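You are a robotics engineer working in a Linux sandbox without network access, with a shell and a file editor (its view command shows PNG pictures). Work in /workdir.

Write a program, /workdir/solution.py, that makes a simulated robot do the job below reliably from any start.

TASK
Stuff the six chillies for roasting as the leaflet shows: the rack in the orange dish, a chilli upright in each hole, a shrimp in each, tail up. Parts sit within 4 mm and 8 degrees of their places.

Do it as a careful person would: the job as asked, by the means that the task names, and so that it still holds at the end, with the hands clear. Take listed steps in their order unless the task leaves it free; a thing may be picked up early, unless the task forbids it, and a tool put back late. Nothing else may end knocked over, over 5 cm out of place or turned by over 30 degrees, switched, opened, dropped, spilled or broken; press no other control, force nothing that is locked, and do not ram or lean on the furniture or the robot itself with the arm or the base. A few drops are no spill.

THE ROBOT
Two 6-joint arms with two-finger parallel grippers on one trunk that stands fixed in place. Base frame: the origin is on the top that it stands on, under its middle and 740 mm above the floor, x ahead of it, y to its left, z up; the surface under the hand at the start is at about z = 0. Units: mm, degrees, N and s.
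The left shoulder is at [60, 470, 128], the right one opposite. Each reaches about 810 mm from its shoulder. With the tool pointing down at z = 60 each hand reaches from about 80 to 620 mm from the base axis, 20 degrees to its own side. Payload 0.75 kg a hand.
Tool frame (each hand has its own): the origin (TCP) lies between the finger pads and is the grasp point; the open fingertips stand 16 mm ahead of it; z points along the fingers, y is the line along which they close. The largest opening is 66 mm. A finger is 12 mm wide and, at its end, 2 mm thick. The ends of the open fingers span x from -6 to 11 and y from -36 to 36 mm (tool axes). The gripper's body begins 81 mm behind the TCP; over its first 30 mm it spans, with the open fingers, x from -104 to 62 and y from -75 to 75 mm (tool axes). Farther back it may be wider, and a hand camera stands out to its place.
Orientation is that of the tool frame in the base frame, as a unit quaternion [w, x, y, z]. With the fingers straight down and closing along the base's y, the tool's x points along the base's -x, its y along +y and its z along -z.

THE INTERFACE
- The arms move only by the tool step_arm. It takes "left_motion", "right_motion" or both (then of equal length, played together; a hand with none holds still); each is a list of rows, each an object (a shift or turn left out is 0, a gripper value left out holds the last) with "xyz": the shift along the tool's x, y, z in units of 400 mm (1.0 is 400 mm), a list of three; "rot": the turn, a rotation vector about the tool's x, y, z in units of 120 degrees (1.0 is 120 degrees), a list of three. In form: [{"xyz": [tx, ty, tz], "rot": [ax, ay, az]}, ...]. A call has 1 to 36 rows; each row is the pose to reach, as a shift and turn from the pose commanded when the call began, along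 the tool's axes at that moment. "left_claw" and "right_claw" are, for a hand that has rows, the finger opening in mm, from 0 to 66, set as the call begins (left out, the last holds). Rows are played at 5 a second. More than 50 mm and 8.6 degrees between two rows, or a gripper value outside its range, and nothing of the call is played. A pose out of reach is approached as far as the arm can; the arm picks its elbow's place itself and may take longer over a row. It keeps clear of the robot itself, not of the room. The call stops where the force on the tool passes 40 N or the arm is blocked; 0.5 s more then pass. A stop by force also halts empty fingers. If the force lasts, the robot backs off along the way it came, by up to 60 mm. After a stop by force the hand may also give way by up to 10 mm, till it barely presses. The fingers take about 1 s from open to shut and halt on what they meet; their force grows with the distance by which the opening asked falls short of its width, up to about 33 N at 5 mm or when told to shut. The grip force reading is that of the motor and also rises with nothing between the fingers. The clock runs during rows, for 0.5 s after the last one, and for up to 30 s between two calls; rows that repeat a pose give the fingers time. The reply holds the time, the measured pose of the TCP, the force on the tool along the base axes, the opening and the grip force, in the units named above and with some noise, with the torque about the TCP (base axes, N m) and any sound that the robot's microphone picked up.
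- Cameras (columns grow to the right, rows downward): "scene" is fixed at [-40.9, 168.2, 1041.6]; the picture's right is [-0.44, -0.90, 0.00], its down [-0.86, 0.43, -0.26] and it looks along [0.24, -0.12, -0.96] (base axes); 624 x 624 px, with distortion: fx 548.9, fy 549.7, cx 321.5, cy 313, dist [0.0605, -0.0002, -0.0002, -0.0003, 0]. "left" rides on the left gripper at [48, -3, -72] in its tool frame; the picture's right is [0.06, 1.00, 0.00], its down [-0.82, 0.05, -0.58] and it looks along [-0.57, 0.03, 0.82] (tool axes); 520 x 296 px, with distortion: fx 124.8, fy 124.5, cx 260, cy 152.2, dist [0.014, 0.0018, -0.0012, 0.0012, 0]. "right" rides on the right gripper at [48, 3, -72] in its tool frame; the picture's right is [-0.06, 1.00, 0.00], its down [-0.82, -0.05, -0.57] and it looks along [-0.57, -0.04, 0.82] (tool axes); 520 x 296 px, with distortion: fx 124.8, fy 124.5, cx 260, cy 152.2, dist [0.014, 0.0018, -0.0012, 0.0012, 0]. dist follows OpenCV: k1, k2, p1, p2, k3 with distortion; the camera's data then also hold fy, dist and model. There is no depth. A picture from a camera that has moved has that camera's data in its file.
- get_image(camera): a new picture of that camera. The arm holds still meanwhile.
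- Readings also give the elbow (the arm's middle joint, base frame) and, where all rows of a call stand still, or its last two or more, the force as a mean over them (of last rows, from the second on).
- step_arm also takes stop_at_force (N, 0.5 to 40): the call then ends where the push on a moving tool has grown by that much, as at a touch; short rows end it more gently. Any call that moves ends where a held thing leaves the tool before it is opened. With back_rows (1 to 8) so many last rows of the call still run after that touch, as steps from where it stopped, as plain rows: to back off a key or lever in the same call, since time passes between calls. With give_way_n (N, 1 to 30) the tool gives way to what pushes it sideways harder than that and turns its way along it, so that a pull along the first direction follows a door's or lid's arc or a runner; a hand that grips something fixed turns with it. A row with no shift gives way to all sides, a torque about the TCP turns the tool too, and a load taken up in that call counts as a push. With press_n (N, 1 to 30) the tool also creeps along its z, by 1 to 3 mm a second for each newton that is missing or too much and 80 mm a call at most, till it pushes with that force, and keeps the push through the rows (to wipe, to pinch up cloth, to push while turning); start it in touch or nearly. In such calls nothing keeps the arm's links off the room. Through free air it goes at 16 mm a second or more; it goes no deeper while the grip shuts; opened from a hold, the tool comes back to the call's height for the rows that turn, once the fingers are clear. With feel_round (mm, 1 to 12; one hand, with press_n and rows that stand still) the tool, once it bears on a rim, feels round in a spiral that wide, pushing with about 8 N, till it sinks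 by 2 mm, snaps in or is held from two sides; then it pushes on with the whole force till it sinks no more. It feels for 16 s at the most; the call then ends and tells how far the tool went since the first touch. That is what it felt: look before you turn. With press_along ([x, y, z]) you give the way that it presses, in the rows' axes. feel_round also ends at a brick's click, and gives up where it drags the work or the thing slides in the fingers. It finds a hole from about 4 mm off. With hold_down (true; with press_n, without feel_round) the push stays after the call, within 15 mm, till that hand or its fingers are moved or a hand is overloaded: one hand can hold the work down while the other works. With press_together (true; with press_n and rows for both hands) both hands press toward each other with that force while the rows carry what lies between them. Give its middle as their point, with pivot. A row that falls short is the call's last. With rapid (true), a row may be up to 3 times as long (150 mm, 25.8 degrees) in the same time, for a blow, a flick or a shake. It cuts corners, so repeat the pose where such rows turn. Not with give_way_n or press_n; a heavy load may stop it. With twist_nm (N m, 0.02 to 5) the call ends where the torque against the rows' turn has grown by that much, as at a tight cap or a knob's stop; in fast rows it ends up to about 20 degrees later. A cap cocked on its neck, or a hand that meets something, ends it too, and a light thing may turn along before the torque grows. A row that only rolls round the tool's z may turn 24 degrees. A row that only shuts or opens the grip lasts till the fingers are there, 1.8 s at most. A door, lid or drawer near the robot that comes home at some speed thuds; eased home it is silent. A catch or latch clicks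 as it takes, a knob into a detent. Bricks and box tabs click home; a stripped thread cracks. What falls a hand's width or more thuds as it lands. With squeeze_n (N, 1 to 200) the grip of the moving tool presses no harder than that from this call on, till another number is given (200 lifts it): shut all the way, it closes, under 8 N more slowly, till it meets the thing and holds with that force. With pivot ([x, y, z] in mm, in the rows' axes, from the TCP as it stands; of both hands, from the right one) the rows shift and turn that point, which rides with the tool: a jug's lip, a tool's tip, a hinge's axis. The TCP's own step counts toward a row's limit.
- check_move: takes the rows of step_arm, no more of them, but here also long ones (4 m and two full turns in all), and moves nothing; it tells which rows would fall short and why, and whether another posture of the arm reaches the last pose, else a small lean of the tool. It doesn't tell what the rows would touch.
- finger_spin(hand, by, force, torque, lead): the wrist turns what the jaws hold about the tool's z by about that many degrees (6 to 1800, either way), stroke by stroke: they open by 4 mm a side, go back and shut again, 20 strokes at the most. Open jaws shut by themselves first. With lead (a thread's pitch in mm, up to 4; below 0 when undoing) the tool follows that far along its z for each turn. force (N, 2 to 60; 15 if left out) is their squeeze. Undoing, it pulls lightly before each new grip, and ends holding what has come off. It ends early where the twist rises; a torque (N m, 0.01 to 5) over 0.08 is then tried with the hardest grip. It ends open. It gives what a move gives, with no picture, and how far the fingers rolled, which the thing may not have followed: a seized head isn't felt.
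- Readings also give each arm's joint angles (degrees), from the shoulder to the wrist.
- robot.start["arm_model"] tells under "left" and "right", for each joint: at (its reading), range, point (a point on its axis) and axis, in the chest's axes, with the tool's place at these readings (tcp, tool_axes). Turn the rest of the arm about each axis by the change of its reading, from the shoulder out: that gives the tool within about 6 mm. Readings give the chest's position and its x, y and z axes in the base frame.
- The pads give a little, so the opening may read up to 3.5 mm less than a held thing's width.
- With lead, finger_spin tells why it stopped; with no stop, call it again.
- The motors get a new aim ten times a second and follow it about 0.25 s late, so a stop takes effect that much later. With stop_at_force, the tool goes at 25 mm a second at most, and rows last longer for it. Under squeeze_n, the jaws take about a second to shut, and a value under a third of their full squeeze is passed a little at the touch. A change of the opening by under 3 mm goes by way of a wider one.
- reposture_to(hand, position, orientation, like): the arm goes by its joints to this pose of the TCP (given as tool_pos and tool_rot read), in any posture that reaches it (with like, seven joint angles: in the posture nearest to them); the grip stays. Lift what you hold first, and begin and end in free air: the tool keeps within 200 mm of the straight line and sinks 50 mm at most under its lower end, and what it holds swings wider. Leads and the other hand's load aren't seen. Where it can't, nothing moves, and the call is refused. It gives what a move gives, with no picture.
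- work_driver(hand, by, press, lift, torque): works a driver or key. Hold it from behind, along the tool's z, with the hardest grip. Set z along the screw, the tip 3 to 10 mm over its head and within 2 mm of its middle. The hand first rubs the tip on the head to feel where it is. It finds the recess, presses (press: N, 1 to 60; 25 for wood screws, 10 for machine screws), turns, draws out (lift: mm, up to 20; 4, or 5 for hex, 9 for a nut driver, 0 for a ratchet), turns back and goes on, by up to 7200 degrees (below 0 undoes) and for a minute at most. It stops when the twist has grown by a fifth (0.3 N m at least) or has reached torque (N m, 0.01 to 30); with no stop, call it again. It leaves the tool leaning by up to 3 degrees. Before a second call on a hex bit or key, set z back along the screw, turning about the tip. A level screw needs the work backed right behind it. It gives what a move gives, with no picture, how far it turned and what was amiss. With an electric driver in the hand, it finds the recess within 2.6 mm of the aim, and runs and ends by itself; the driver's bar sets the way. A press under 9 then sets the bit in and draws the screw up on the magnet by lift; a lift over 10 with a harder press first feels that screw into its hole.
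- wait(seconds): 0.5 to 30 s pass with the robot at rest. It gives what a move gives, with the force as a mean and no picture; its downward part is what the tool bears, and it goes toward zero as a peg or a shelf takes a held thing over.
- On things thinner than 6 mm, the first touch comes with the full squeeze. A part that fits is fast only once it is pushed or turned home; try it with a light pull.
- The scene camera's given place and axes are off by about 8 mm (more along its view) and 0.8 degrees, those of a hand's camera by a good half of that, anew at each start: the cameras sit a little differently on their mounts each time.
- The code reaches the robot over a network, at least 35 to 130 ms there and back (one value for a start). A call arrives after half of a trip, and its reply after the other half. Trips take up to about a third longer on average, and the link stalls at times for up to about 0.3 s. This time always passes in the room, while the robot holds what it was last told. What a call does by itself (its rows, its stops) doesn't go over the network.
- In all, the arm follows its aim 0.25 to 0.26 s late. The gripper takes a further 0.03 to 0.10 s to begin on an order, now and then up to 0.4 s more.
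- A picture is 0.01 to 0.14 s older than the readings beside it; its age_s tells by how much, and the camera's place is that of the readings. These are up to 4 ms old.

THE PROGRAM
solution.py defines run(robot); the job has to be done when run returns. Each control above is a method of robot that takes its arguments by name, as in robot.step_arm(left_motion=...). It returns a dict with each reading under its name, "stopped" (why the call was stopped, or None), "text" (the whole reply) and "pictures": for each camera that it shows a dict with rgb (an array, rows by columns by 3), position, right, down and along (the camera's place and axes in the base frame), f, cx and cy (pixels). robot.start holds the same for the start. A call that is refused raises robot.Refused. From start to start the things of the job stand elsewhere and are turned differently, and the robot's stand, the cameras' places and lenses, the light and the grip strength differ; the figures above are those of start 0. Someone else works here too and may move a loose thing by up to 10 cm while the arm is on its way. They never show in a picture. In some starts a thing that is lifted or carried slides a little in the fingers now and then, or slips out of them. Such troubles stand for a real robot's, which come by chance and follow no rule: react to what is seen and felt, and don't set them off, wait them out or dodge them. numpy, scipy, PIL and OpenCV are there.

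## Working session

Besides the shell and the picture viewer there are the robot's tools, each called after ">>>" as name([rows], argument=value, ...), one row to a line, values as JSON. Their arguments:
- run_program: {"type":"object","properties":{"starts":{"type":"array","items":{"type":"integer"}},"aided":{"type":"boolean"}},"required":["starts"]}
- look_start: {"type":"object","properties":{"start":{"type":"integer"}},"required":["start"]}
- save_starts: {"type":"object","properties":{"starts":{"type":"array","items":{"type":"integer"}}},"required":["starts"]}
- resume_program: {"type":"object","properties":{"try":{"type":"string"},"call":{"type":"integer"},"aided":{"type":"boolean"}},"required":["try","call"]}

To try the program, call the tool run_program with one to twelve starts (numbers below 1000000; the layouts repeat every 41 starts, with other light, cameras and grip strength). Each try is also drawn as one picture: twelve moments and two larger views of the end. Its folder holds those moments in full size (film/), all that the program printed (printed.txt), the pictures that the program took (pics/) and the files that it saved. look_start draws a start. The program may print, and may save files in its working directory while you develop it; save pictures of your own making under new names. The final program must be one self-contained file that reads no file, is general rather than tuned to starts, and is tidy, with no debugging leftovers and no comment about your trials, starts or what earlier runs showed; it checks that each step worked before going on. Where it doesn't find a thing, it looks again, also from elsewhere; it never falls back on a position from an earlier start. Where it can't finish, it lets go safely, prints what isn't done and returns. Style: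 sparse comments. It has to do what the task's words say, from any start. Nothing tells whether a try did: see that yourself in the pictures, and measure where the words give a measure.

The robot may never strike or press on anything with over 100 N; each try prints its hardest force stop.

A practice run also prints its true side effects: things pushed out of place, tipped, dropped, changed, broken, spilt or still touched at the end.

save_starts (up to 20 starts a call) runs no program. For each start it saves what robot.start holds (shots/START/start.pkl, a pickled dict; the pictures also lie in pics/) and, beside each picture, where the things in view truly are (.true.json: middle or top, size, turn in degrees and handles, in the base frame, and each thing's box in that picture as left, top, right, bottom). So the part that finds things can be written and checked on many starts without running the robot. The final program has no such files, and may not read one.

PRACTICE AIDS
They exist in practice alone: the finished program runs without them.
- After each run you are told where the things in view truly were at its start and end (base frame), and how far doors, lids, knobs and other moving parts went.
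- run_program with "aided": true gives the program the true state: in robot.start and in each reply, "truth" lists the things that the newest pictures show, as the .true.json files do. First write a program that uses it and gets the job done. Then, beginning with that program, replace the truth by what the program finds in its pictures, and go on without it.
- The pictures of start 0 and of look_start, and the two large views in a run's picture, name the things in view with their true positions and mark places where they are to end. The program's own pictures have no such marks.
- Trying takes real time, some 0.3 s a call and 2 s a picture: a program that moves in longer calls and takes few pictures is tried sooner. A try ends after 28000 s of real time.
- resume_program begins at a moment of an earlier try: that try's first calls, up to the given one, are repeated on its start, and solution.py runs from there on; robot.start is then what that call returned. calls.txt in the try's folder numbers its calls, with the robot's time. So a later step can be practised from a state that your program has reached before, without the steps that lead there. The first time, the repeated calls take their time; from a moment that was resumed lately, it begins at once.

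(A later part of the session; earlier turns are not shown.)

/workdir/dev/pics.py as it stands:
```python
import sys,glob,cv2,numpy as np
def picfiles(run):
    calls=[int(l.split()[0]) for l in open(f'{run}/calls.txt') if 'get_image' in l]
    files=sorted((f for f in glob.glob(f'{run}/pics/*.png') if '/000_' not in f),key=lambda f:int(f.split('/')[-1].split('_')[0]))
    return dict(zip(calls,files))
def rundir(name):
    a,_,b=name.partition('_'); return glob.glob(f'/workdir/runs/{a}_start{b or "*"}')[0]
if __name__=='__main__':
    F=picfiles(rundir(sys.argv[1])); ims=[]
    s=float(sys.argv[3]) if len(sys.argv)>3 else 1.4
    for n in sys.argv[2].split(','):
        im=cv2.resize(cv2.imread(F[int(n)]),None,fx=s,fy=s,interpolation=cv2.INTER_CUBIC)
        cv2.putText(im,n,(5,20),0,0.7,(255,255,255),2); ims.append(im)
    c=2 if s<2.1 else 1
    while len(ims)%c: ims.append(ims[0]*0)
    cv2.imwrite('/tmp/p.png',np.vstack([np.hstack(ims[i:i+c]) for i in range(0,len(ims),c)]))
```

```bash
cd /workdir; wc -l src/*.py dev/*.py; cat dev/build.sh; cat src/job.py
```

```text
   183 src/arm.py
   294 src/bench.py
   112 src/food.py
   475 src/job.py
   148 src/kin.py
   101 src/plan.py
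    79 src/room.py
   123 src/shapes.py
   227 src/vision.py
   232 src/world.py
    55 dev/aid.py
    72 dev/ba.py
    76 dev/ba2.py
    12 dev/brief.py
    33 dev/e1.py
    17 dev/e10.py
    23 dev/e11.py
    21 dev/e12.py
    40 dev/e2.py
    33 dev/e3.py
    25 dev/e4.py
    53 dev/e5.py
    42 dev/e6.py
    13 dev/e7.py
    61 dev/e8.py
    50 dev/e9.py
    29 dev/errfit.py
    36 dev/errmodel.py
    49 dev/explore_base.py
    39 dev/feas.py
    70 dev/fingerfit.py
    11 dev/fric.py
    96 dev/hooks.py
    13 dev/layouts.py
    33 dev/lib.py
    27 dev/lib2.py
    18 dev/mock.py
    11 dev/mont.py
    16 dev/pics.py
    36 dev/replay.py
    29 dev/snap.py
    10 dev/steps.py
     6 dev/sub.py
    11 dev/t.py
    27 dev/t1.py
    24 dev/t2.py
    31 dev/t3.py
    29 dev/t4.py
    25 dev/t5.py
    27 dev/t6.py
    41 dev/t7.py
    16 dev/u1.py
    35 dev/u2.py
    34 dev/u3.py
    20 dev/u4.py
     9 dev/u5.py
    11 dev/u6.py
    14 dev/u7.py
    27 dev/u8.py
     9 dev/v0.py
    14 dev/v1.py
    18 dev/v2.py
    26 dev/v3.py
    11 dev/v4.py
  3588 total
#!/bin/bash
cd /workdir; (cd src; cat kin.py arm.py room.py vision.py shapes.py world.py food.py plan.py bench.py job.py) > solution.py; [ $# -gt 0 ] && cat "$@" >> solution.py; python3 -m py_compile solution.py


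# --------------------------------------------------------------------- job

HOVER = 48.0
# A shrimp comes to rest leaning toward its tail, so its chilli is set leaning a little the other way.
SAG, LEAN = 7.0, 4.0
Plan = namedtuple("Plan", "score arm part grip how")
Stop = namedtuple("Stop", "score hole spin drop")


def about(point, turn):
    return pose(None, point) @ pose(rot(turn)) @ pose(None, -np.asarray(point, float))


def raised(T, mm):
    return shifted(T, mm * UP)


def likelier(narrow, wide):
    return wide if wide.quality > narrow.quality + 0.06 else narrow


def best(plans, what):
    plan = max(plans, key=lambda plan: plan.score, default=None)
    if plan is None or plan.score == -np.inf:
        raise Setback("no way to " + what)
    return plan


class Job(Bench):
    def __init__(self, robot):
        super().__init__(robot)
        self.done, self.unchecked = set(), set()

    def holder(self):
        return next((arm for arm in self.arms if arm.held is not None), None)

    def room_for(self, *parts):
        return self.room(None, [*parts, *self.arms, *(arm.held for arm in self.arms)])

    def close_on(self, arm, part, grip, hold, refresh):
        """Come down on a part, looking on the way, and grip it. `grip` is the tool's pose in its frame."""
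        self.make_way(arm)
        self.open_wide(arm)
        entry = backed(grip, 14) if hold.aside else grip
        self.travel(arm, arm.solve(raised(part.T @ entry, HOVER), 1.0))
        refresh(self.look(arm))
        arm.grip(hold.opening, rows=2)
        self.reach(arm, raised(part.T @ entry, 0 if hold.aside else 20), within=2.0, point=pad(hold.depth))
        miss = self.reach(arm, part.T @ grip, 7, 1.2, pad(hold.depth))
        if np.linalg.norm(miss) > 4.5:
            raise Setback(f"the fingers didn't get round the {part.kind.name}")
        if not hold.width[0] < arm.grip(0, hold.squeeze, rows=7) < hold.width[1]:
            arm.grip(hold.opening)
            raise Setback(f"the fingers missed the {part.kind.name}")
        off_centre = (inv(arm.T) @ part.T @ grip @ [*pad(hold.depth), 1])[1]
        part.put(shifted(part.T, -off_centre * arm.T[:3, 1]), lambda: arm.T)
        arm.held, arm.load, part.hole, part.hold = part, part.kind.mass, None, hold

    def see_rack(self, view):
        if "rack" not in view.shown:
            self.doubted.add("rack")
            raise Setback("the rack isn't where it was")

    def measure_held(self, view):
        """See how the part sits in the fingers; False where the picture doesn't tell."""
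        arm, part = view.arm, view.arm.held
        tool = arm.tool(view.q)
        pivot = tool @ pose(None, pad(part.hold.depth))
        found = likelier(*(self.measure(part.kind, tool @ part.local, pivot, spread, [view], [part])
                           for spread in ([2, 4, 2, 1.5, 0.7, 1.5], [5, 14, 5, 5, 1, 5])))
        if found.quality > part.kind.bar:
            part.local = inv(tool) @ found.T
        return found.quality > part.kind.bar

    def let_go(self, arm, carrier):
        part = arm.held
        part.put(part.T, self.carrier(carrier))
        arm.held, arm.load = None, 0.0
        arm.grip(part.hold.release)
        return part

    def withdraw(self, arm, back=35.0):
        for mm, up in ((back, 30), (back, 10), (0, 45), (back / 2, 10), (0, 20)):
            T = backed(arm.T, mm)
            first, second = arm.line(T), arm.line(raised(T, up), start=T)
            if first and second:
                return self.check(arm, arm.follow(first + second))

    # The rack

    def rack_ends(self, rack, dish):
        return min((dish @ pose(rot([0, 0, turn])) for turn in (0, 180)), key=lambda T: gap(rack, T)[1])

    def plan_rack(self):
        rack, dish = self.world.spot("rack"), raised(self.world.spot("dish"), FLOOR)
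        goal, room = self.rack_ends(rack, dish), self.room_for("rack", "dish")
        stops = [rack, raised(rack, HOVER), raised(blend(rack, goal, 0.5), HOVER), raised(goal, HOVER), goal]
        return best((Plan(ease(arm, room, [T @ grip for T in stops], 48, 100) - abs(lean) / 2, arm, None, grip, None)
                     for arm in self.arms for lean, grip in top_grips(RACK.top)), "carry the rack")

    def lift_rack(self):
        plan = self.plan_rack()
        arm, rack = plan.arm, Part(RACK, self.carrier("rack"), self.world.spot("rack"))
        self.close_on(arm, rack, plan.grip, RACK.top, self.see_rack)
        self.parts.append(rack)
        self.world.known.discard("rack")
        self.reach(arm, raised(arm.T, HOVER), free=False)
        return arm

    def lower_rack(self, arm):
        rack = arm.held

        def tool(height):
            return raised(self.rack_ends(rack.T, self.world.spot("dish")), FLOOR + height) @ inv(rack.local)

        self.measure_held(self.look(arm))
        beside = (arm.solve(tool(height) @ pose(rot([roll, 0, 0]), [ahead, aside, 0]))
                  for height, roll, ahead, aside in product((100, 150), (-25, 0, 25), (-40, 40), (-210, -140, 140, 210)))
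        if self.peer(arm, "dish", beside) is None:
            self.locate("dish")
        self.travel(arm, arm.solve(tool(HOVER), 1.0))
        self.reach(arm, tool(36), 25, 2.0, free=False)
        if not self.measure_held(self.look(arm)):
            raise Setback("the rack isn't seen in the fingers")
        self.reach(arm, tool(30), 8, 1.2, free=False)
        miss = self.reach(arm, tool(10), 6, free=False)
        if miss[2] < 6:
            self.check(arm, arm.settle(tool(10), 1.2))
            miss = self.reach(arm, tool(-1), 4, free=False)
        if miss[2] > 5:
            self.reach(arm, raised(arm.T, HOVER), free=False)
            raise Setback("the rack doesn't go into the dish")
        arm.load = 0.0
        self.reach(arm, arm.T, free=False)
        self.parts.remove(self.let_go(arm, "dish"))
        outward = np.sign(rack.T[0, 1])
        self.world.put_into("rack", "dish", flat_pose(*rack.T[:2, 3], bearing(outward * rack.T[:3, 0]), FLOOR))
        self.world.loosen("rack", 2.5, 1.5)
        self.withdraw(arm, 30)

    def rack_is_seated(self, arm):
        world = self.world
        self.open_wide(arm)
        room, balls, middle = self.free_space(arm), self.balls(arm), world.spot("dish")[:3, 3]
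        around = [gaze(arm, room, balls, middle, 260, head, head + 180, slant, 10) for head in range(60, 301, 30) for slant in (0, 35)]
        view = self.peer(arm, "dish", around, 4)
        if view is None or "rack" not in view.shown:
            self.locate("dish", "rack")
            view = self.views[arm]
        rack = world.spot("rack")
        found = self.measure(RACK, rack, raised(rack, DECK), [3, 3, 1, 1, 1, 5], [view], ["rack"]).T
        mm, deg = gap(found, self.rack_ends(rack, raised(world.spot("dish"), FLOOR)))
        return mm < 2.8 and deg < 3

    def seat_rack(self):
        for _ in range(4):
            arm = self.holder()
            if arm is None:
                self.confirm(self.nearer_arm(self.world.spot("rack")[:3, 3]), "rack", "dish")
                arm = self.lift_rack()
            self.lower_rack(arm)
            if self.rack_is_seated(arm):
                self.world.known.discard("dish")
                self.seated = True
                return
        raise Setback("the rack doesn't sit in the middle of the dish")

    # Planning for chillies and shrimps

    def berth(self, food, hole, spin=0.0):
        """Where a part is to be let down to."""
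        if food is CHILLI:
            return self.world.spot("rack") @ food.seat(hole) @ about([0, 0, DECK], [0, -LEAN, 0]) @ pose(rot([0, 0, spin]))
        return self.standing(CHILLI, hole).T @ pose(rot([0, 0, spin]), [0, 0, food.level])

    def stops(self, arm, room, food, hole, grip, hold, drops):
        """The turns about the upright with which a part can be let into a hole; a shrimp's right turn is much preferred."""
        for spin in range(0, 360, 10) if hold is not food.top else [0]:
            T, cost = self.berth(food, hole, spin), 0
            if food is SHRIMP and spin:
                cost = 25 if room.gaps(placed(T @ pose(rot([0, SAG, 0])), food.balls[-4:])).min() > 3 else np.inf
            above = ease(arm, room, [raised(T, HOVER) @ grip], hold.release) - cost
            for drop in drops if above > -np.inf else []:
                P = raised(T, drop) @ grip
                yield Stop(above + ease(arm, room, [P, backed(P, 35)], hold.release) - drop + drops[0], hole, spin, drop)

    def best_stop(self, arm, room, food, hole, grip, hold, drops):
        """Where to stand a part first: a shrimp may be moved on from another chilli of the row."""
        stop = max([Stop(-np.inf, hole, 0, 0), *self.stops(arm, room, food, hole, grip, hold, drops)])
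        if food is SHRIMP and hold is not food.top and stop.score < -45:
            for other in range(6):
                if other != hole and other // 3 == hole // 3 and self.standing(food, other) is None:
                    stop = max([stop, *(s._replace(score=min(s.score, -30) - 15) for s in self.stops(arm, room, food, other, grip, hold, drops))])
        return stop

    def fetches(self, food, T, around, hole, ends):
        """The ways to take a part that lies at T to a hole; `ends` remembers how each would end."""
        for arm, hold in product(self.arms, food.sides):
            for key, grip in side_grips(hold, T, hold.leans).items():
                case = (arm, hold, key, T[2, 1] > 0)
                if ends.get(case, 0) == -np.inf:
                    continue
                score = ease(arm, around, [T @ grip, raised(T, HOVER) @ grip], hold.opening)
                if score > -np.inf:
                    if case not in ends:
                        ends[case] = self.best_stop(arm, self.room_for(), food, hole, grip, hold, hold.drops[:2]).score
                    yield Plan(score + ends[case] - hold.cost - abs(key[2] - 33) / 4 - 4 * (arm in self.parked), arm, None, grip, hold)

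    def plan_fetch(self, food, hole):
        """The best part to fetch; failing that, one to lift with a steeper hand and lay down better."""
        plans, ends, hold = [], {}, food.sides[0]
        for part in self.lying(food):
            around = self.room_for(part)
            plans += [plan._replace(part=part) for plan in self.fetches(food, part.T, around, hole, ends)]
            for arm, (key, grip) in product(self.arms, side_grips(hold, part.T, (0, 10, 20, 30)).items()):
                score = ease(arm, around, [part.T @ grip, raised(part.T, HOVER) @ grip], hold.opening)
                plans.append(Plan(score - 80 - key[2] / 3 - np.linalg.norm(part.centre - arm.chain.shoulder) / 50, arm, part, grip, hold))
        return best(plans, f"pick up a {food.name}")

    def plan_rest(self, arm, hole):
        """A free spot on the board from which the held part can be fetched."""
        part, board = arm.held, self.world.spot(arm.held.kind.board)
        food, room, grip = part.kind, self.room_for(), inv(part.local)
        options, ends = [], {}
        for x, y, yaw, rest in product(range(-80, 81, 40), range(-80, 81, 40), range(0, 360, 30), range(len(food.rests))):
            T = food.lying(*apply(board, [x, y, 0])[:2], yaw, rest, BOARD)
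            if (T @ grip)[2, 2] < -0.5 and room.gaps(placed(raised(T, 12), food.balls)).min() > 8:
                options.append((ease(arm, room, [raised(T, 2) @ grip, raised(T, HOVER) @ grip], part.hold.opening), len(options), T))
        plans = []
        for score, _, T in sorted(options, reverse=True)[:150]:
            if score > -np.inf:
                onward = max((plan.score for plan in self.fetches(food, T, room, hole, ends)), default=-np.inf)
                plans.append(Plan(score + max(onward, -200) - gap(T, part.T)[1] / 30, arm, part, grip, T))
        return best(plans, f"lay the {food.name} down").how

    def plan_regrip(self, part, ways):
        """How to grip a standing part from above and take it through one of these lists of poses, each with its cost."""
        room, hold, plans = self.room_for(part), part.kind.top, []
        for arm, (lean, grip) in product(self.arms, top_grips(hold)):
            start = ease(arm, room, [part.T @ grip, raised(part.T, HOVER) @ grip], hold.opening) - abs(lean) / 3 - 4 * (arm in self.parked)
            for cost, poses in ways if start > -np.inf else []:
                plans.append(Plan(start + ease(arm, room, [T @ grip for T in poses], hold.release) - cost, arm, part, grip, poses))
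        return best(plans, f"grip the {part.kind.name} from above")

    def turns(self, part):
        """The ways to turn a standing shrimp's tail outward while its head stays in the chilli."""
        others = self.room_for(part, self.standing(CHILLI, part.hole))
        spin = bearing((inv(self.berth(SHRIMP, part.hole)) @ part.T)[:3, 0])
        for start, lift in product((spin, spin - 360 * np.sign(spin)), (5, 16, 28)):
            poses = [raised(self.berth(SHRIMP, part.hole, s), lift) for s in np.linspace(start, 0, int(abs(start) / 8) + 2)]
            free = min(others.gaps(placed(T, SHRIMP.balls[3:])).min() for T in poses)
            if free > 1:
                yield lift / 3 + abs(start) / 30 + 2 * max(7 - free, 0), [part.T, *poses]

    # Handling chillies and shrimps

    def fetch(self, food, hole):
        self.search(food)
        _, arm, part, grip, hold = self.plan_fetch(food, hole)
        known = self.count(food)

        def refresh(view):
            self.review(view, food, part)
            if part not in self.parts or self.count(food) < known:
                raise Setback(f"a {food.name} isn't where it was")

        self.close_on(arm, part, grip, hold, refresh)
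        self.reach(arm, raised(arm.T, HOVER), 16)
        self.lookout = arm.q
        self.measure_held(self.look(arm))

    def lay_down(self, arm, hole):
        part, T = arm.held, self.plan_rest(arm, hole)
        self.travel(arm, arm.solve(raised(T, HOVER) @ inv(part.local), 1.0))
        self.measure_held(self.look(arm))
        self.reach(arm, raised(T, 20) @ inv(part.local), within=2.0)
        self.reach(arm, raised(T, 2) @ inv(part.local), 6, 1.5)
        self.let_go(arm, part.kind.board).put(T)
        self.withdraw(arm, 20)

    def deliver(self, arm, hole):
        """Stand the held part in the rack, or lay it down where this grip won't do."""
        part = arm.held
        self.confirm(arm, "rack")
        stop = self.best_stop(arm, self.room_for(), part.kind, hole, inv(part.local), part.hold, part.hold.drops)
        if stop.score == -np.inf:
            self.lay_down(arm, hole)
        else:
            self.stand(arm, *stop[1:])

    def stand(self, arm, hole, spin, drop):
        """Let the held part down into its place, once it has been seen to sit in the fingers as thought."""
        part = arm.held

        def tool(height):
            return raised(self.berth(part.kind, hole, spin), height) @ inv(part.local)

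        def seen_from(q):
            self.travel(arm, q)
            return self.measure_held(self.look(arm)) or part.hold is part.kind.top

        views = (arm.solve(tool(HOVER + rise), 1.0) for rise in (6, 36, 66))
        if not any(seen_from(q) for q in views if q is not None) and not seen_from(self.lookout):
            raise Setback(f"the {part.kind.name} isn't seen in the fingers")
        if gap(arm.T, tool(HOVER + 6))[0] > 12:
            self.travel(arm, arm.solve(tool(HOVER + 6), 1.0))
            self.look(arm)
        if "rack" in self.doubted:
            raise Setback("the rack isn't where it was")
        for height, step, within in ((HOVER, 12, 1.5), (drop + 14, 8, 1.2), (drop, 5, 1.2)):
            self.reach(arm, tool(height), step, within, part.local[:3, 3])
        self.release(arm, hole, spin)

    def place(self, part, hole, spin=0.0):
        """Note a part as standing in a hole, till a look tells better."""
        rest = self.berth(SHRIMP, hole, spin) @ pose(rot([0, SAG, 0])) if part.kind is SHRIMP else self.berth(CHILLI, hole)
        part.put(rest, self.carrier("rack"))
        part.hole = hole
        self.unchecked.add(hole)

    def release(self, arm, hole, spin=0.0):
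        self.place(self.let_go(arm, "rack"), hole, spin)
        self.withdraw(arm)

    def lose(self, arm):
        """What slips out over an empty hole may have gone into it."""
        part, T = arm.held, arm.held.T
        super().lose(arm)
        for hole in range(6) if self.seated else []:
            if self.standing(part.kind, hole) is None and (part.kind is CHILLI or self.standing(CHILLI, hole) is not None):
                local = inv(self.berth(part.kind, hole)) @ T
                if np.linalg.norm(local[:2, 3]) < 18:
                    self.place(part, hole, bearing(local[:3, 0]))
                    self.parts.append(part)

    def regrip(self, part, ways):
        plan = self.plan_regrip(part, ways)
        self.close_on(plan.arm, part, plan.grip, part.kind.top, self.see_rack)
        return plan.arm, plan.how

    def straighten(self, part):
        hole = part.hole
        arm, (T,) = self.regrip(part, [(0, [raised(self.berth(CHILLI, hole), CHILLI.top.drops[0])])])
        self.reach(arm, T @ inv(part.local), 3, 1.0, part.local[:3, 3])
        self.release(arm, hole)

    def turn(self, part):
        hole = part.hole
        arm, poses = self.regrip(part, list(self.turns(part)))
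        grip, head = inv(part.local), part.local[:3, 3]
        self.reach(arm, poses[1] @ grip, 6, 1.5, head)
        path = [arm.solve(T @ grip, 1.0) for T in poses[2:]]
        if any(q is None for q in path):
            raise Setback(f"the {arm.side} arm doesn't reach")
        self.check(arm, arm.follow(path))
        self.reach(arm, raised(self.berth(SHRIMP, hole), SHRIMP.top.drops[0]) @ grip, 5, 1.0, head)
        self.release(arm, hole)

    def lift_out(self, part, hole):
        T = self.berth(SHRIMP, hole)
        arm, _ = self.regrip(part, [(0, [raised(T, HOVER), T])])
        self.reach(arm, raised(arm.T, HOVER))

    # Checking

    def measure_standing(self, part, views, wide=1.0):
        T = part.T
        if part.kind is CHILLI:
            pivot, spread = T @ pose(None, [0, 0, DECK]), [3, 3, 0.01, 0.6, 0.6, 1.2]
        else:
            pivot, spread = T, [3.5, 3.5, 6, 1, 1, 2]
        return self.measure(part.kind, T, pivot, wide * np.array(spread), views, [part])

    def inspect(self, hole):
        """Measure what stands in a hole, from two sides or more."""
        target = apply(self.world.spot("rack"), HOLES[hole] + [0, 0, 30])
        busy = [arm for arm in self.arms if arm not in self.parked]
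        arm, views = busy[0] if busy else self.nearer_arm(target), []
        away, parts = bearing(target - arm.chain.shoulder), [self.standing(food, hole) for food in (CHILLI, SHRIMP)]
        missing = parts = [part for part in parts if part is not None]
        for turn, slant in ((-50, 40), (50, 40), (0, 10), (-90, 25), (90, 25)):
            view = self.glance(arm, target, 140, away + turn + 180, away + turn, slant, 13)
            if view is not None and "rack" in view.shown:
                views.append(view)
            if len(views) >= 2:
                missing = []
                for part in parts[::-1]:
                    found = likelier(*(self.measure_standing(part, views, wide) for wide in (1, 2.5)))
                    if found.quality > 0.55:
                        part.put(found.T)
                    else:
                        missing.append(part)
                if not missing:
                    break
        if len(views) < 2:
            self.doubted.add("rack")
            raise Setback("the rack isn't seen")
        self.unchecked.discard(hole)
        if missing and missing[0] is parts[-1]:
            self.parts.remove(parts[-1])
            raise Setback(f"the {parts[-1].kind.name} doesn't stand in its place")

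    def posture(self, part):
        """A standing part's turn (sideways, outward, round the upright) and the shift of its middle, against its place."""
        local = inv(part.kind.seat(part.hole)) @ part.local
        return rotvec(local[:3, :3]), part.kind.centre(local) - part.kind.middle

    def is_crooked(self, part):
        (sideways, outward, spin), shift = self.posture(part)
        if part.kind is CHILLI:
            return abs(sideways) > 3.5 or not -6.5 < outward < 1.5
        return np.hypot(sideways, spin) > 4.5 or shift[2] > 1

    def fill(self, food, hole):
        touches = 0
        for _ in range(24):
            part = next((part for part in self.parts if part.kind is food and part.hole is not None and (food, part.hole) not in self.done), None)
            if self.holder() is not None:
                self.deliver(self.holder(), hole)
            elif self.unchecked:
                self.inspect(min(self.unchecked))
            elif part is None:
                self.fetch(food, hole)
            elif part.hole != hole:
                self.lift_out(part, hole)
            elif food is SHRIMP and self.is_crooked(part) and touches < 4:
                touches += 1
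                self.turn(part)
            elif self.is_crooked(self.standing(CHILLI, hole)) and touches < 4:
                touches += 1
                self.straighten(self.standing(CHILLI, hole))
            else:
                self.done.add((food, hole))
                return
        raise Setback(f"the {food.name} doesn't get into its place")

    def recover(self):
        for arm in self.arms:
            if arm not in self.parked and arm.T[2, 3] < 130:
                self.withdraw(arm, 0 if arm.held else 35)

    def persist(self, step, *details, tries=5):
        for _ in range(tries):
            try:
                step(*details)
                return True
            except Setback as why:
                print(f"Setback: {why}.")
                self.recover()
        return False

    def order(self, food):
        """The far row first; in each row, first the hole farthest from where the parts lie."""
        holes, board = apply(self.world.spot("rack"), HOLES), self.world.spot(food.board)[:3, 3]
        return sorted(range(6), key=lambda hole: (hole // 3, -np.linalg.norm(holes[hole] - board)))

    def work(self):
        if not self.persist(self.survey, tries=2):
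            return
        for food in (CHILLI, SHRIMP):
            self.persist(self.search, food)
        if not self.persist(self.seat_rack):
            return
        for food in (CHILLI, SHRIMP):
            for hole in self.order(food):
                if not self.persist(self.fill, food, hole):
                    return
        for arm in self.arms:
            self.park(arm)


def run(robot):
    Job(robot).work()
```

```bash
cd /workdir; cat src/bench.py; cat dev/hooks.py dev/snap.py
```

```text
# ------------------------------------------------------------------- bench

# Views for the left arm, mirrored for the right: target, distance, the tool's heading, and the way and angle of the slant.
TOUR = [((260, 290), 370, 180, 0, 0), ((230, 30), 320, 180, -90, 12), ((400, 20), 290, 180, 0, 20), ((280, 130), 330, -90, -90, 15),
        ((280, 300), 290, 90, 0, 20), ((290, 40), 250, 135, -60, 30), ((270, 290), 270, -135, -90, 25), ((300, 0), 230, -120, -30, 25)]
FLATS = ("shrimp board", "dish", "rack", "chilli board")
OPEN, LEAFLET_BAR = 66, 0.55


class Setback(Exception):
    """A step went wrong; it may be tried again."""


class Bench:
    """What is known of the things on the top, and the ways to move among them and look at them."""

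    def __init__(self, robot):
        self.robot = robot
        self.arms = [Arm(robot, "right"), Arm(robot, "left")]
        self.world = World(self.arms)
        self.parts, self.parked, self.doubted = [], set(), set()
        self.leaflet, self.leaflet_score = flat_pose(460, 0, -90), LEAFLET_BAR
        self.charted, self.seated, self.views = False, False, {}

    def carrier(self, name):
        return partial(self.world.spot, name) if name else pose

    def lying(self, food):
        return [part for part in self.parts if part.kind is food and part.hole is None and all(part is not arm.held for arm in self.arms)]

    def standing(self, food, hole):
        return next((part for part in self.parts if part.kind is food and part.hole == hole), None)

    def count(self, food):
        return sum(part.kind is food for part in self.parts)

    def nearer_arm(self, point):
        return min(self.arms, key=lambda arm: np.linalg.norm(arm.chain.shoulder - point))

    def room(self, mover, skip=()):
        room = Room()
        room.box(pose(), [-55, -55, 0], [55, 55, 1100])
        room.box(self.leaflet @ pose(rot([-20, 0, 0])), [-350, -8, -50], [350, 200, 290])
        for arm in self.arms:
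            room.posts += [(*arm.chain.shoulder[:2], radius, top) for radius, top in ((116, 84), (76, 190))]
            if arm is not mover and arm not in skip:
                room.add(arm_balls(arm, arm.q, np.vstack([HAND_BALLS, [[0, 0, -35, 55]]])))
        frames = [(name, self.world.spot(name)) for name in self.world.known if name not in skip]
        if self.seated:
            frames.append(("dish", shifted(self.world.spot("rack"), -FLOOR * UP)))
        for part in self.parts:
            if part.kind is RACK and part not in skip:
                frames.append(("rack", part.T))
            elif part not in skip:
                room.add(placed(part.T, part.kind.balls))
        for name, T in frames:
            for low, high in BOXES[name]:
                room.box(T, low, high)
        return room

    def free_space(self, arm, skip=()):
        """The room to keep clear of; while things are unaccounted for, it takes in all that may stand on the top."""
        room = self.room(arm, (arm.held, *skip))
        if not self.charted:
            room.box(pose(), [100, -600, 0], [520, 600, 110 if any(part.hole is not None for part in self.parts) else 80])
        return room

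    @staticmethod
    def balls(arm):
        hand = hand_balls(arm.opening)
        return hand if arm.held is None else np.vstack([hand, placed(arm.held.local, arm.held.kind.balls)])

    # Moving

    def check(self, arm, went):
        part = arm.held
        if part is not None and not part.hold.width[0] < arm.opening < part.hold.width[1]:
            self.lose(arm)
            raise Setback(f"the {part.kind.name} left the fingers")
        if not went:
            raise Setback(f"the {arm.side} arm was stopped: {arm.reply['stopped']}")

    def lose(self, arm):
        self.parts.remove(arm.held)
        arm.held, arm.load = None, 0.0

    def travel(self, arm, q):
        route = None if q is None else find_route(arm, self.free_space(arm), q, self.balls(arm))
        if route is None:
            raise Setback(f"the {arm.side} arm has no clear way")
        self.parked.discard(arm)
        self.check(arm, arm.follow(route, rest=2))

    def reach(self, arm, T, step=12.0, within=None, point=(0, 0, 0), **options):
        path = arm.line(T, step)
        if path is None:
            raise Setback(f"the {arm.side} arm doesn't reach")
        self.check(arm, arm.follow(path, **options))
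        if within:
            self.check(arm, arm.settle(T, within, point))
        return apply(arm.T, point) - apply(T, point)

    def park(self, arm):
        if arm not in self.parked:
            self.travel(arm, arm.solve(pose(tool_axes(180, 0), [300, arm.chain.shoulder[1], 220])))
            self.parked.add(arm)

    def make_way(self, arm):
        for other in self.arms:
            if other is not arm:
                self.park(other)

    def open_wide(self, arm):
        if arm.held is None and arm.opening < OPEN - 3:
            arm.grip(OPEN, rows=2)

    # Looking

    def look(self, arm):
        view = View(arm, self.robot.get_image(camera=arm.side)["pictures"][arm.side])
        if not self.charted and arm.opening > OPEN - 3:
            self.world.seat_camera(view)
        view.shown, missed = self.world.absorb(view, lambda name: self.room(arm, [name]))
        self.doubted = (self.doubted | missed) - view.shown
        self.views[arm] = view
        return view

    def prospect(self, arm, q, name):
        """How much of a flat thing's outline, lengthwise and across, a picture from q would show."""
        now, arm.q = arm.q, q
        room = self.room(arm, [name])
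        edges = self.world.in_sight(self.views[arm], name, arm.camera(q, arm.error)[0], self.world.x, lambda name: room)
        arm.q = now
        lengthwise = np.sum(np.abs(edges[:, 1, 0]) > 0.7)
        return np.sqrt(lengthwise * (len(edges) - lengthwise))

    def peer(self, arm, name, options, tries=2):
        """Look for a partly hidden thing from the best of these postures, till it shows where it was thought."""
        room, balls = self.free_space(arm), self.balls(arm)
        options = [q for q in options if q is not None and strain(q) < 3 and clearance(arm, room, q, balls) > 25]
        options.sort(key=lambda q: np.abs(q - arm.q).sum() / 25 - min(self.prospect(arm, q, name), 35))
        for q in options[:tries]:
            self.travel(arm, q)
            view = self.look(arm)
            if name in view.shown:
                return view
        return None

    def glance(self, arm, target, *wish):
        self.make_way(arm)
        self.open_wide(arm)
        q = gaze(arm, self.free_space(arm), self.balls(arm), np.asarray(target, float), *wish)
        if q is None:
            return None
        self.travel(arm, q)
        return self.look(arm)

    def tour(self, arm, shift=0.0):
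        side = np.sign(arm.chain.shoulder[1])
        for (x, y), distance, head, toward, slant in TOUR:
            view = self.glance(arm, (x - shift / 2, side * (y + shift), 0), distance, side * head, side * toward, slant)
            if view is not None:
                yield view

    def admit(self, view, name):
        """Look for a flat thing in a picture. Of its two like ways round, it gets the one nearer to what it had."""
        before = self.world.x[SPOTS[name]][2]
        guesses = [guess[1:] for guess in flat_guesses(view, name, self.world.height[name])[:3] if guess[0] > 0.36]
        if name == "rack" and self.world.height[name] and "dish" in self.world.known:
            guesses.append(self.world.x[SPOTS["dish"]])
        guesses = [(x, y, before + wrap(yaw - before, 180)) for x, y, yaw in guesses]
        found = self.world.admit(view, name, guesses, lambda name: self.room(view.arm, [name]))
        if found:
            self.doubted.discard(name)
        return found

    def survey(self):
        """Find the flat things, and from them how each arm differs from its readings."""
        world = self.world
        for arm in self.arms:
            before = world.x.copy(), world.P.copy(), set(world.known)
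            for shift in (0, 50, -50):
                agreed = 0
                for view in self.tour(arm, shift):
                    agreed += min(len(view.shown), 2)
                    for name in FLATS:
                        if name not in world.known and (world.known or name == FLATS[0] or shift):
                            self.admit(view, name)
                    if "rack" in world.known:
                        for score, *place in leaflet_guesses(view, world.x[SPOTS["rack"]][0] + 50):
                            if score > self.leaflet_score:
                                self.leaflet, self.leaflet_score = flat_pose(*place), score
                if agreed >= 7 and not self.doubted:
                    break
                world.keep(before[0].copy(), before[1].copy())
                world.known, self.doubted = set(before[2]), set()
            else:
                raise Setback(f"the {arm.side} hand's pictures don't agree with each other")
        self.doubted.clear()
        self.locate(*(name for name in FLATS if name not in world.known))
        if self.leaflet_score == LEAFLET_BAR:
            self.leaflet[0, 3] = 15 + max(apply(world.spot(name), EDGES[name][:, 0])[:, 0].max() for name in FLATS)
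        self.charted = True

    def locate(self, *names):
        """Find these flat things anew: first near where they were, then anywhere."""
        world, charted = self.world, self.charted
        missing = [name for name in FLATS if name in names]
        world.known -= set(missing)
        self.charted = False
        holders = [arm for arm in self.arms if arm.held is not None]
        try:
            while missing:
                last = world.spot(missing[0])[:3, 3]
                arms = holders or sorted(self.arms, key=lambda arm: arm is not self.nearer_arm(last))
                near = (self.glance(arms[0], last, 300, head) for head in (180, 130, -130) if last.any())
                for view in chain(filter(None, near), *(self.tour(arm, shift) for shift in (0, 60) for arm in arms)):
                    missing = [name for name in missing if not self.admit(view, name)]
                    if not missing:
                        return
                raise Setback("not found: " + ", ".join(missing))
        finally:
            self.charted = charted

    def confirm(self, arm, *names):
        """Make sure that these flat things stand where they were thought."""
        unsure = [name for name in names if name in self.doubted or name not in self.world.known]
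        if unsure and all(name in self.world.known for name in unsure):
            view = self.glance(arm, self.world.spot(unsure[0])[:3, 3], 240, 180)
            unsure = [name for name in unsure if view is None or name not in view.shown]
        if unsure:
            self.locate(*unsure)

    def ground(self, x, y):
        """What a thing at this spot lies on, and how high that is."""
        for name, height in (("rack", DECK), ("dish", FLOOR), ("chilli board", BOARD), ("shrimp board", BOARD)):
            T = self.world.spot(name)
            if name in self.world.known and np.all(np.abs(apply(inv(T), [x, y, 0])[:2]) < BOXES[name][0][1][:2]):
                return name, T[2, 3] + height
        return None, 0.0

    def measure(self, kind, guess, pivot, spread, views, skip):
        hides = self.room(views[0].arm, skip).hides
        return fit(kind.outline, guess, pivot, spread, [(view, hides) for view in views], kind.colour)

    def measure_lying(self, food, T, view, skip, wide=1.0):
        return self.measure(food, T, pose(None, food.centre(T)), [1, 1, 5 * wide, 3.5 * wide, 3.5 * wide, 0.7], [view], skip)

    def in_full_view(self, view, food, T, skip, within):
        eye, pts = view.C[:3, 3], apply(T, food.shape.centres)
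        distance = np.linalg.norm(eye - food.centre(T))
        seen = view.clear(view.pixels(pts), 6) & ~self.room(view.arm, skip).hides(eye, pts)
        return seen.mean() > 0.8 and distance < within and eye[2] - food.centre(T)[2] > 0.6 * distance

    def review(self, view, food, wanted=None):
        """Bring the list of lying parts up to date with a picture."""
        for part in self.lying(food):
            if part is wanted or self.in_full_view(view, food, part.T, [part], 240):
                found = self.measure_lying(food, part.T, view, [part])
                if found.quality > food.bar and found.count > 20:
                    part.put(found.T)
                else:
                    self.parts.remove(part)
        for level in (0.7 * BOARD, FLOOR + DECK):
            for _, x, y, yaw, rest in food.guesses(view, level) if self.count(food) < 6 else []:
                name, ground = self.ground(x, y)
                T = food.lying(x, y, yaw, rest, ground)
                if abs(ground - level) < 10 and self.count(food) < 6 and self.is_new(food, T) and self.in_full_view(view, food, T, [], 330):
                    tries = [self.measure_lying(food, food.lying(x, y, yaw + turn, rest, ground), view, [], 1.6) for turn in food.turns]
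                    found = max(tries, key=lambda found: found.quality)
                    if found.quality > food.bar and self.is_new(food, found.T):
                        self.parts.append(Part(food, self.carrier(name), found.T))

    def is_new(self, food, T):
        room = Room()
        for part in self.parts:
            room.add(placed(part.T, part.kind.balls))
        return np.median(room.gaps(placed(T, food.balls * [1, 1, 1, 0]))) > 2

    def search(self, food):
        """Look till all six are accounted for: on their board, round the dish, and then everywhere."""
        board, dish = self.world.spot(food.board), self.world.spot("rack" if self.seated else "dish")
        spots = [board[:3, 3] + [x, y, 0] for x, y in ((-70, 0), (-100, 70), (-100, -70), (10, 70), (10, -70), (50, 0))]
        spots += [(board[:3, 3] + dish[:3, 3]) / 2] + [apply(dish, [x, y, 0]) for x, y in ((0, 0), (0, 110), (0, -110), (140, 0), (-140, 0))]
        spots += sorted((np.array([x, y, 0.0]) for x in (150, 290, 430) for y in range(-560, 561, 160)),
                        key=lambda spot: np.linalg.norm(spot - board[:3, 3]))
        for k, spot in enumerate(spots):
            if self.count(food) == 6:
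                return
            view = self.glance(self.nearer_arm(spot + 0.3 * board[:3, 3]), spot, 210, 180 + 25 * ((k + 1) % 3 - 1))
            if view is not None:
                self.review(view, food)

# ---- dev hooks
import pickle, time, traceback
np.set_printoptions(precision=1, suppress=True, linewidth=220)
LOG=[]; TR=[]; STATE={'truth':None,'t':0,'depth':0}
TN={'dish':'roasting dish','rack':'chilli rack','chilli board':'chilli board','shrimp board':'shrimp board'}
def note(*a):
    TR.append(f"{len(LOG)-1:4d} {STATE['t']:5.0f}s "+' '*STATE['depth']+' '.join(str(x) for x in a))
def strip(d):
    d=dict(d)
    if d.get('pictures'): d['pictures']={k:{a:b for a,b in p.items() if a!='rgb'} for k,p in d['pictures'].items()}
    return d
class Rec:
    def __init__(s,r): s.r=r; s.start=r.start; s.Refused=r.Refused; LOG.append(('start',None,strip(r.start)))
    def __getattr__(s,n):
        def f(**k):
            try: d=getattr(s.r,n)(**k)
            except s.Refused as e:
                LOG.append((n,k,{'refused':str(e)})); note('REFUSED',n,e); raise
            LOG.append((n,k,strip(d))); STATE['t']=d.get('t',STATE['t'])
            if n=='get_image': STATE['truth']=d.get('truth')
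            if d.get('stopped'): note('STOPPED',d['stopped'])
            for line in d['text'].split('\n'):
                if any(w in line for w in('sound','heard','thud','short','click')) and n!='check_move': note('TEXT',line[:200])
            return d
        return f
def show(x):
    if isinstance(x,Arm): return x.side
    if isinstance(x,Part): return f'<{x.kind.name} {x.hole} {(x.kind.centre(x.T) if x.kind is not RACK else x.T[:3,3])}>'
    if isinstance(x,(Food,Rack)): return x.name
    if isinstance(x,Plan): return f'Plan({x.score:.0f},{show(x.arm)},{show(x.part)})'
    if isinstance(x,Fit): return f'Fit(n{x.count},q{x.quality:.2f})'
    if isinstance(x,(bool,int,str,type(None),np.bool_)): return str(x)
    if isinstance(x,float): return f'{x:.2f}'
    if isinstance(x,np.ndarray): return str(x) if x.ndim==1 else f'@{x[:3,3]}'
    return '_'
def traced(cls,name,before=True,after=None):
    if not hasattr(cls,name): return
    f=getattr(cls,name)
    def g(self,*a,**k):
        if before: note(name,*[show(x) for x in a])
        STATE['depth']+=1; t0=time.process_time()
        try: r=f(self,*a,**k)
        except Setback as e:
            note('SETBACK in',name,e); raise
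        finally: STATE['depth']-=1
        if after: after(self,r,time.process_time()-t0,*a)
        return r
    setattr(cls,name,g)
def true_centre(part): return apply(part.T,(0,0,36) if part.kind is CHILLI else (18,0,32))
def versus(part):
    if part.kind is RACK: ts=[t for t in STATE['truth'] or [] if t['name']==TN['rack']]; c=apply(part.T,[0,0,35])
    else: ts=[t for t in STATE['truth'] or [] if part.kind.name in t['name'] and t['name'][0] in 'hw']; c=true_centre(part)
    if not ts: return f'{c}'
    t=min(ts,key=lambda t:np.linalg.norm(c-t['centre']))
    return f"{c} err {c-t['centre']} tilt {angle(part.T[:3,2],UP):.1f}/{t['tilt']} yaw {bearing(part.T[:3,0]):.0f}/{t['yaw']}"
SNAPS={}
def snap(J,view):
    W=J.world
    SNAPS[len(LOG)-1]=dict(x=W.x.copy(),P=W.P.astype('f4'),height=dict(W.height),known=set(W.known),leaflet=J.leaflet.copy(),charted=J.charted,
        arms=[(a.q.copy(),a.opening,a in J.parked) for a in J.arms],view=(view.arm.side,view.q.copy(),view.C.copy(),set(view.shown)),
        parts=[(p.kind.name,p.hole,p.T,next((a.side for a in J.arms if a.held is p),None),getattr(p,'hold',None) is p.kind.top) for p in J.parts],truth=STATE['truth'])
def after_look(J,view,dt,arm):
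    snap(J,view)
    o=[]
    for n in sorted(view.shown):
        t=[t for t in STATE['truth'] or [] if t['name']==TN[n]]; x=J.world.x[SPOTS[n]]
        o.append(n[:2]+(str(np.r_[x[:2]-t[0]['centre'][:2],wrap(x[2]-t[0]['yaw'],180)]) if t else ''))
    note('look',arm.side,arm.T[:3,3],*o,'DOUBT' if J.doubted else '',*J.doubted,f'{dt:.1f}s')
def hook():
    for n in 'survey locate search lift_rack lower_rack seat_rack fetch lay_down deliver stand inspect regrip straighten lift_out fill recover close_on withdraw nudge drag give_up audit upright'.split(): traced(Job,n)
    traced(Job,'look',False,after_look)
    traced(Job,'admit',False,lambda J,r,dt,v,n: r and note('admit',n,J.world.x[SPOTS[n]],f'{dt:.1f}s'))
    for n in 'plan_rack plan_fetch plan_regrip plan_rest rack_is_seated fault'.split(): traced(Job,n,False,lambda J,r,dt,*a,n=n:note(n,show(r),f'{dt:.1f}s'))
    traced(Job,'best_stop',False,lambda J,r,dt,*a: J.holder() and note('best_stop',r))
    traced(Job,'measure',False,lambda J,r,dt,kind,guess,*a: STATE.setdefault('fits',[]).append(f'{kind.name[0]}:n{r.count},q{r.quality:.2f},{gap(r.T,guess)[0]:.0f}mm,{gap(r.T,guess)[1]:.0f}d'))
    def fits(): return ' '.join(STATE.pop('fits',[]))
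    traced(Job,'measure_held',False,lambda J,r,dt,v: note('held',r,versus(v.arm.held),fits()))
    traced(Job,'review',False,lambda J,r,dt,v,food,*a: note('review',food.name,J.count(food),*([versus(a[0])] if a and a[0] is not None else []),fits(),f'{dt:.1f}s'))
    def insp(J,r,dt,arm,hole):
        note('fits',fits())
        for food in(CHILLI,SHRIMP):
            p=J.standing(food,hole)
            if p: note('stands',food.name,versus(p),'local',food.centre(inv(food.seat(hole))@p.local)-food.middle)
    traced(Job,'inspect',False,insp)
    traced(Job,'reach',False,lambda J,r,dt,arm,T,*a: note('reach',T[:3,3],'miss',r,'F',np.array(arm.reply[arm.side+'_force']),'o',arm.opening))
    traced(Job,'travel',False,lambda J,r,dt,arm,q: note('travel',arm.side,q.round(),f'{dt:.1f}s'))
    traced(Arm,'grip',False,lambda A,r,dt,*a: note('grip',*a,'->',r))
hook()
real_run=run
def run(robot):
    try: real_run(Rec(robot))
    except Exception: print(traceback.format_exc()[-1200:]); note(traceback.format_exc())
    finally:
        pickle.dump(LOG,open('log.pkl','wb')); pickle.dump(SNAPS,open('snaps.pkl','wb')); open('trace.txt','w').write('\n'.join(TR)+'\n')
        print('calls',len(LOG),'t',STATE['t'])
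import os; os.environ['PARTS']='kin arm room vision shapes world food plan bench job'
exec(open('/workdir/dev/lib2.py').read()); cv2.setNumThreads(1)
from pics import picfiles,rundir
from functools import lru_cache
@lru_cache(4)
def loaded(name):
    d=rundir(name); return pickle.load(open(d+'/log.pkl','rb')),pickle.load(open(d+'/snaps.pkl','rb')),picfiles(d)
def restore(name,call):
    """The Job as it stood right after this look, and the view."""
    L,S,F=loaded(name); s=S[call]; J=Job(Fake(L[0][2])); W=J.world
    W.keep(s['x'].copy(),s['P'].astype(float)); W.height=dict(s['height']); W.known=set(s['known']); J.leaflet=s['leaflet']; J.charted=s['charted']
    for a,(q,o,p) in zip(J.arms,s['arms']):
        a.q,a.opening=q,o
        if p: J.parked.add(a)
    for kn,hole,T,side,top in s['parts']:
        kind={'rack':RACK,'chilli':CHILLI,'shrimp':SHRIMP}[kn]; arm=next((a for a in J.arms if a.side==side),None)
        p=Part(kind,(lambda a=arm:a.T) if arm else J.carrier('rack' if hole is not None else None),T); p.hole=hole; J.parts.append(p)
        if arm: arm.held=p; p.hold=kind.top if top else kind.side
    J.truth=s['truth']
    return J,view_at(J,name,call)
def view_at(J,name,call):
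    L,S,F=loaded(name); side,q,C,shown=S[call]['view']; arm=next(a for a in J.arms if a.side==side)
    keep=arm.q,arm.opening; arm.q,arm.opening=S[call]['arms'][J.arms.index(arm)][:2]
    v=View(arm,dict(L[call][2]['pictures'][side],rgb=cv2.imread(F[call])[...,::-1])); v.C,v.shown=C,shown; arm.q,arm.opening=keep
    J.views[arm]=v
    return v
def overlay(view,kind,T,s=3,col=(255,0,0),im=None):
    im=big(view,s) if im is None else im
    e,_=kind.outline(apply(inv(T),view.C[:3,3])); return dots(im,view.pixels(apply(T,e[:,0])),s,col)
```

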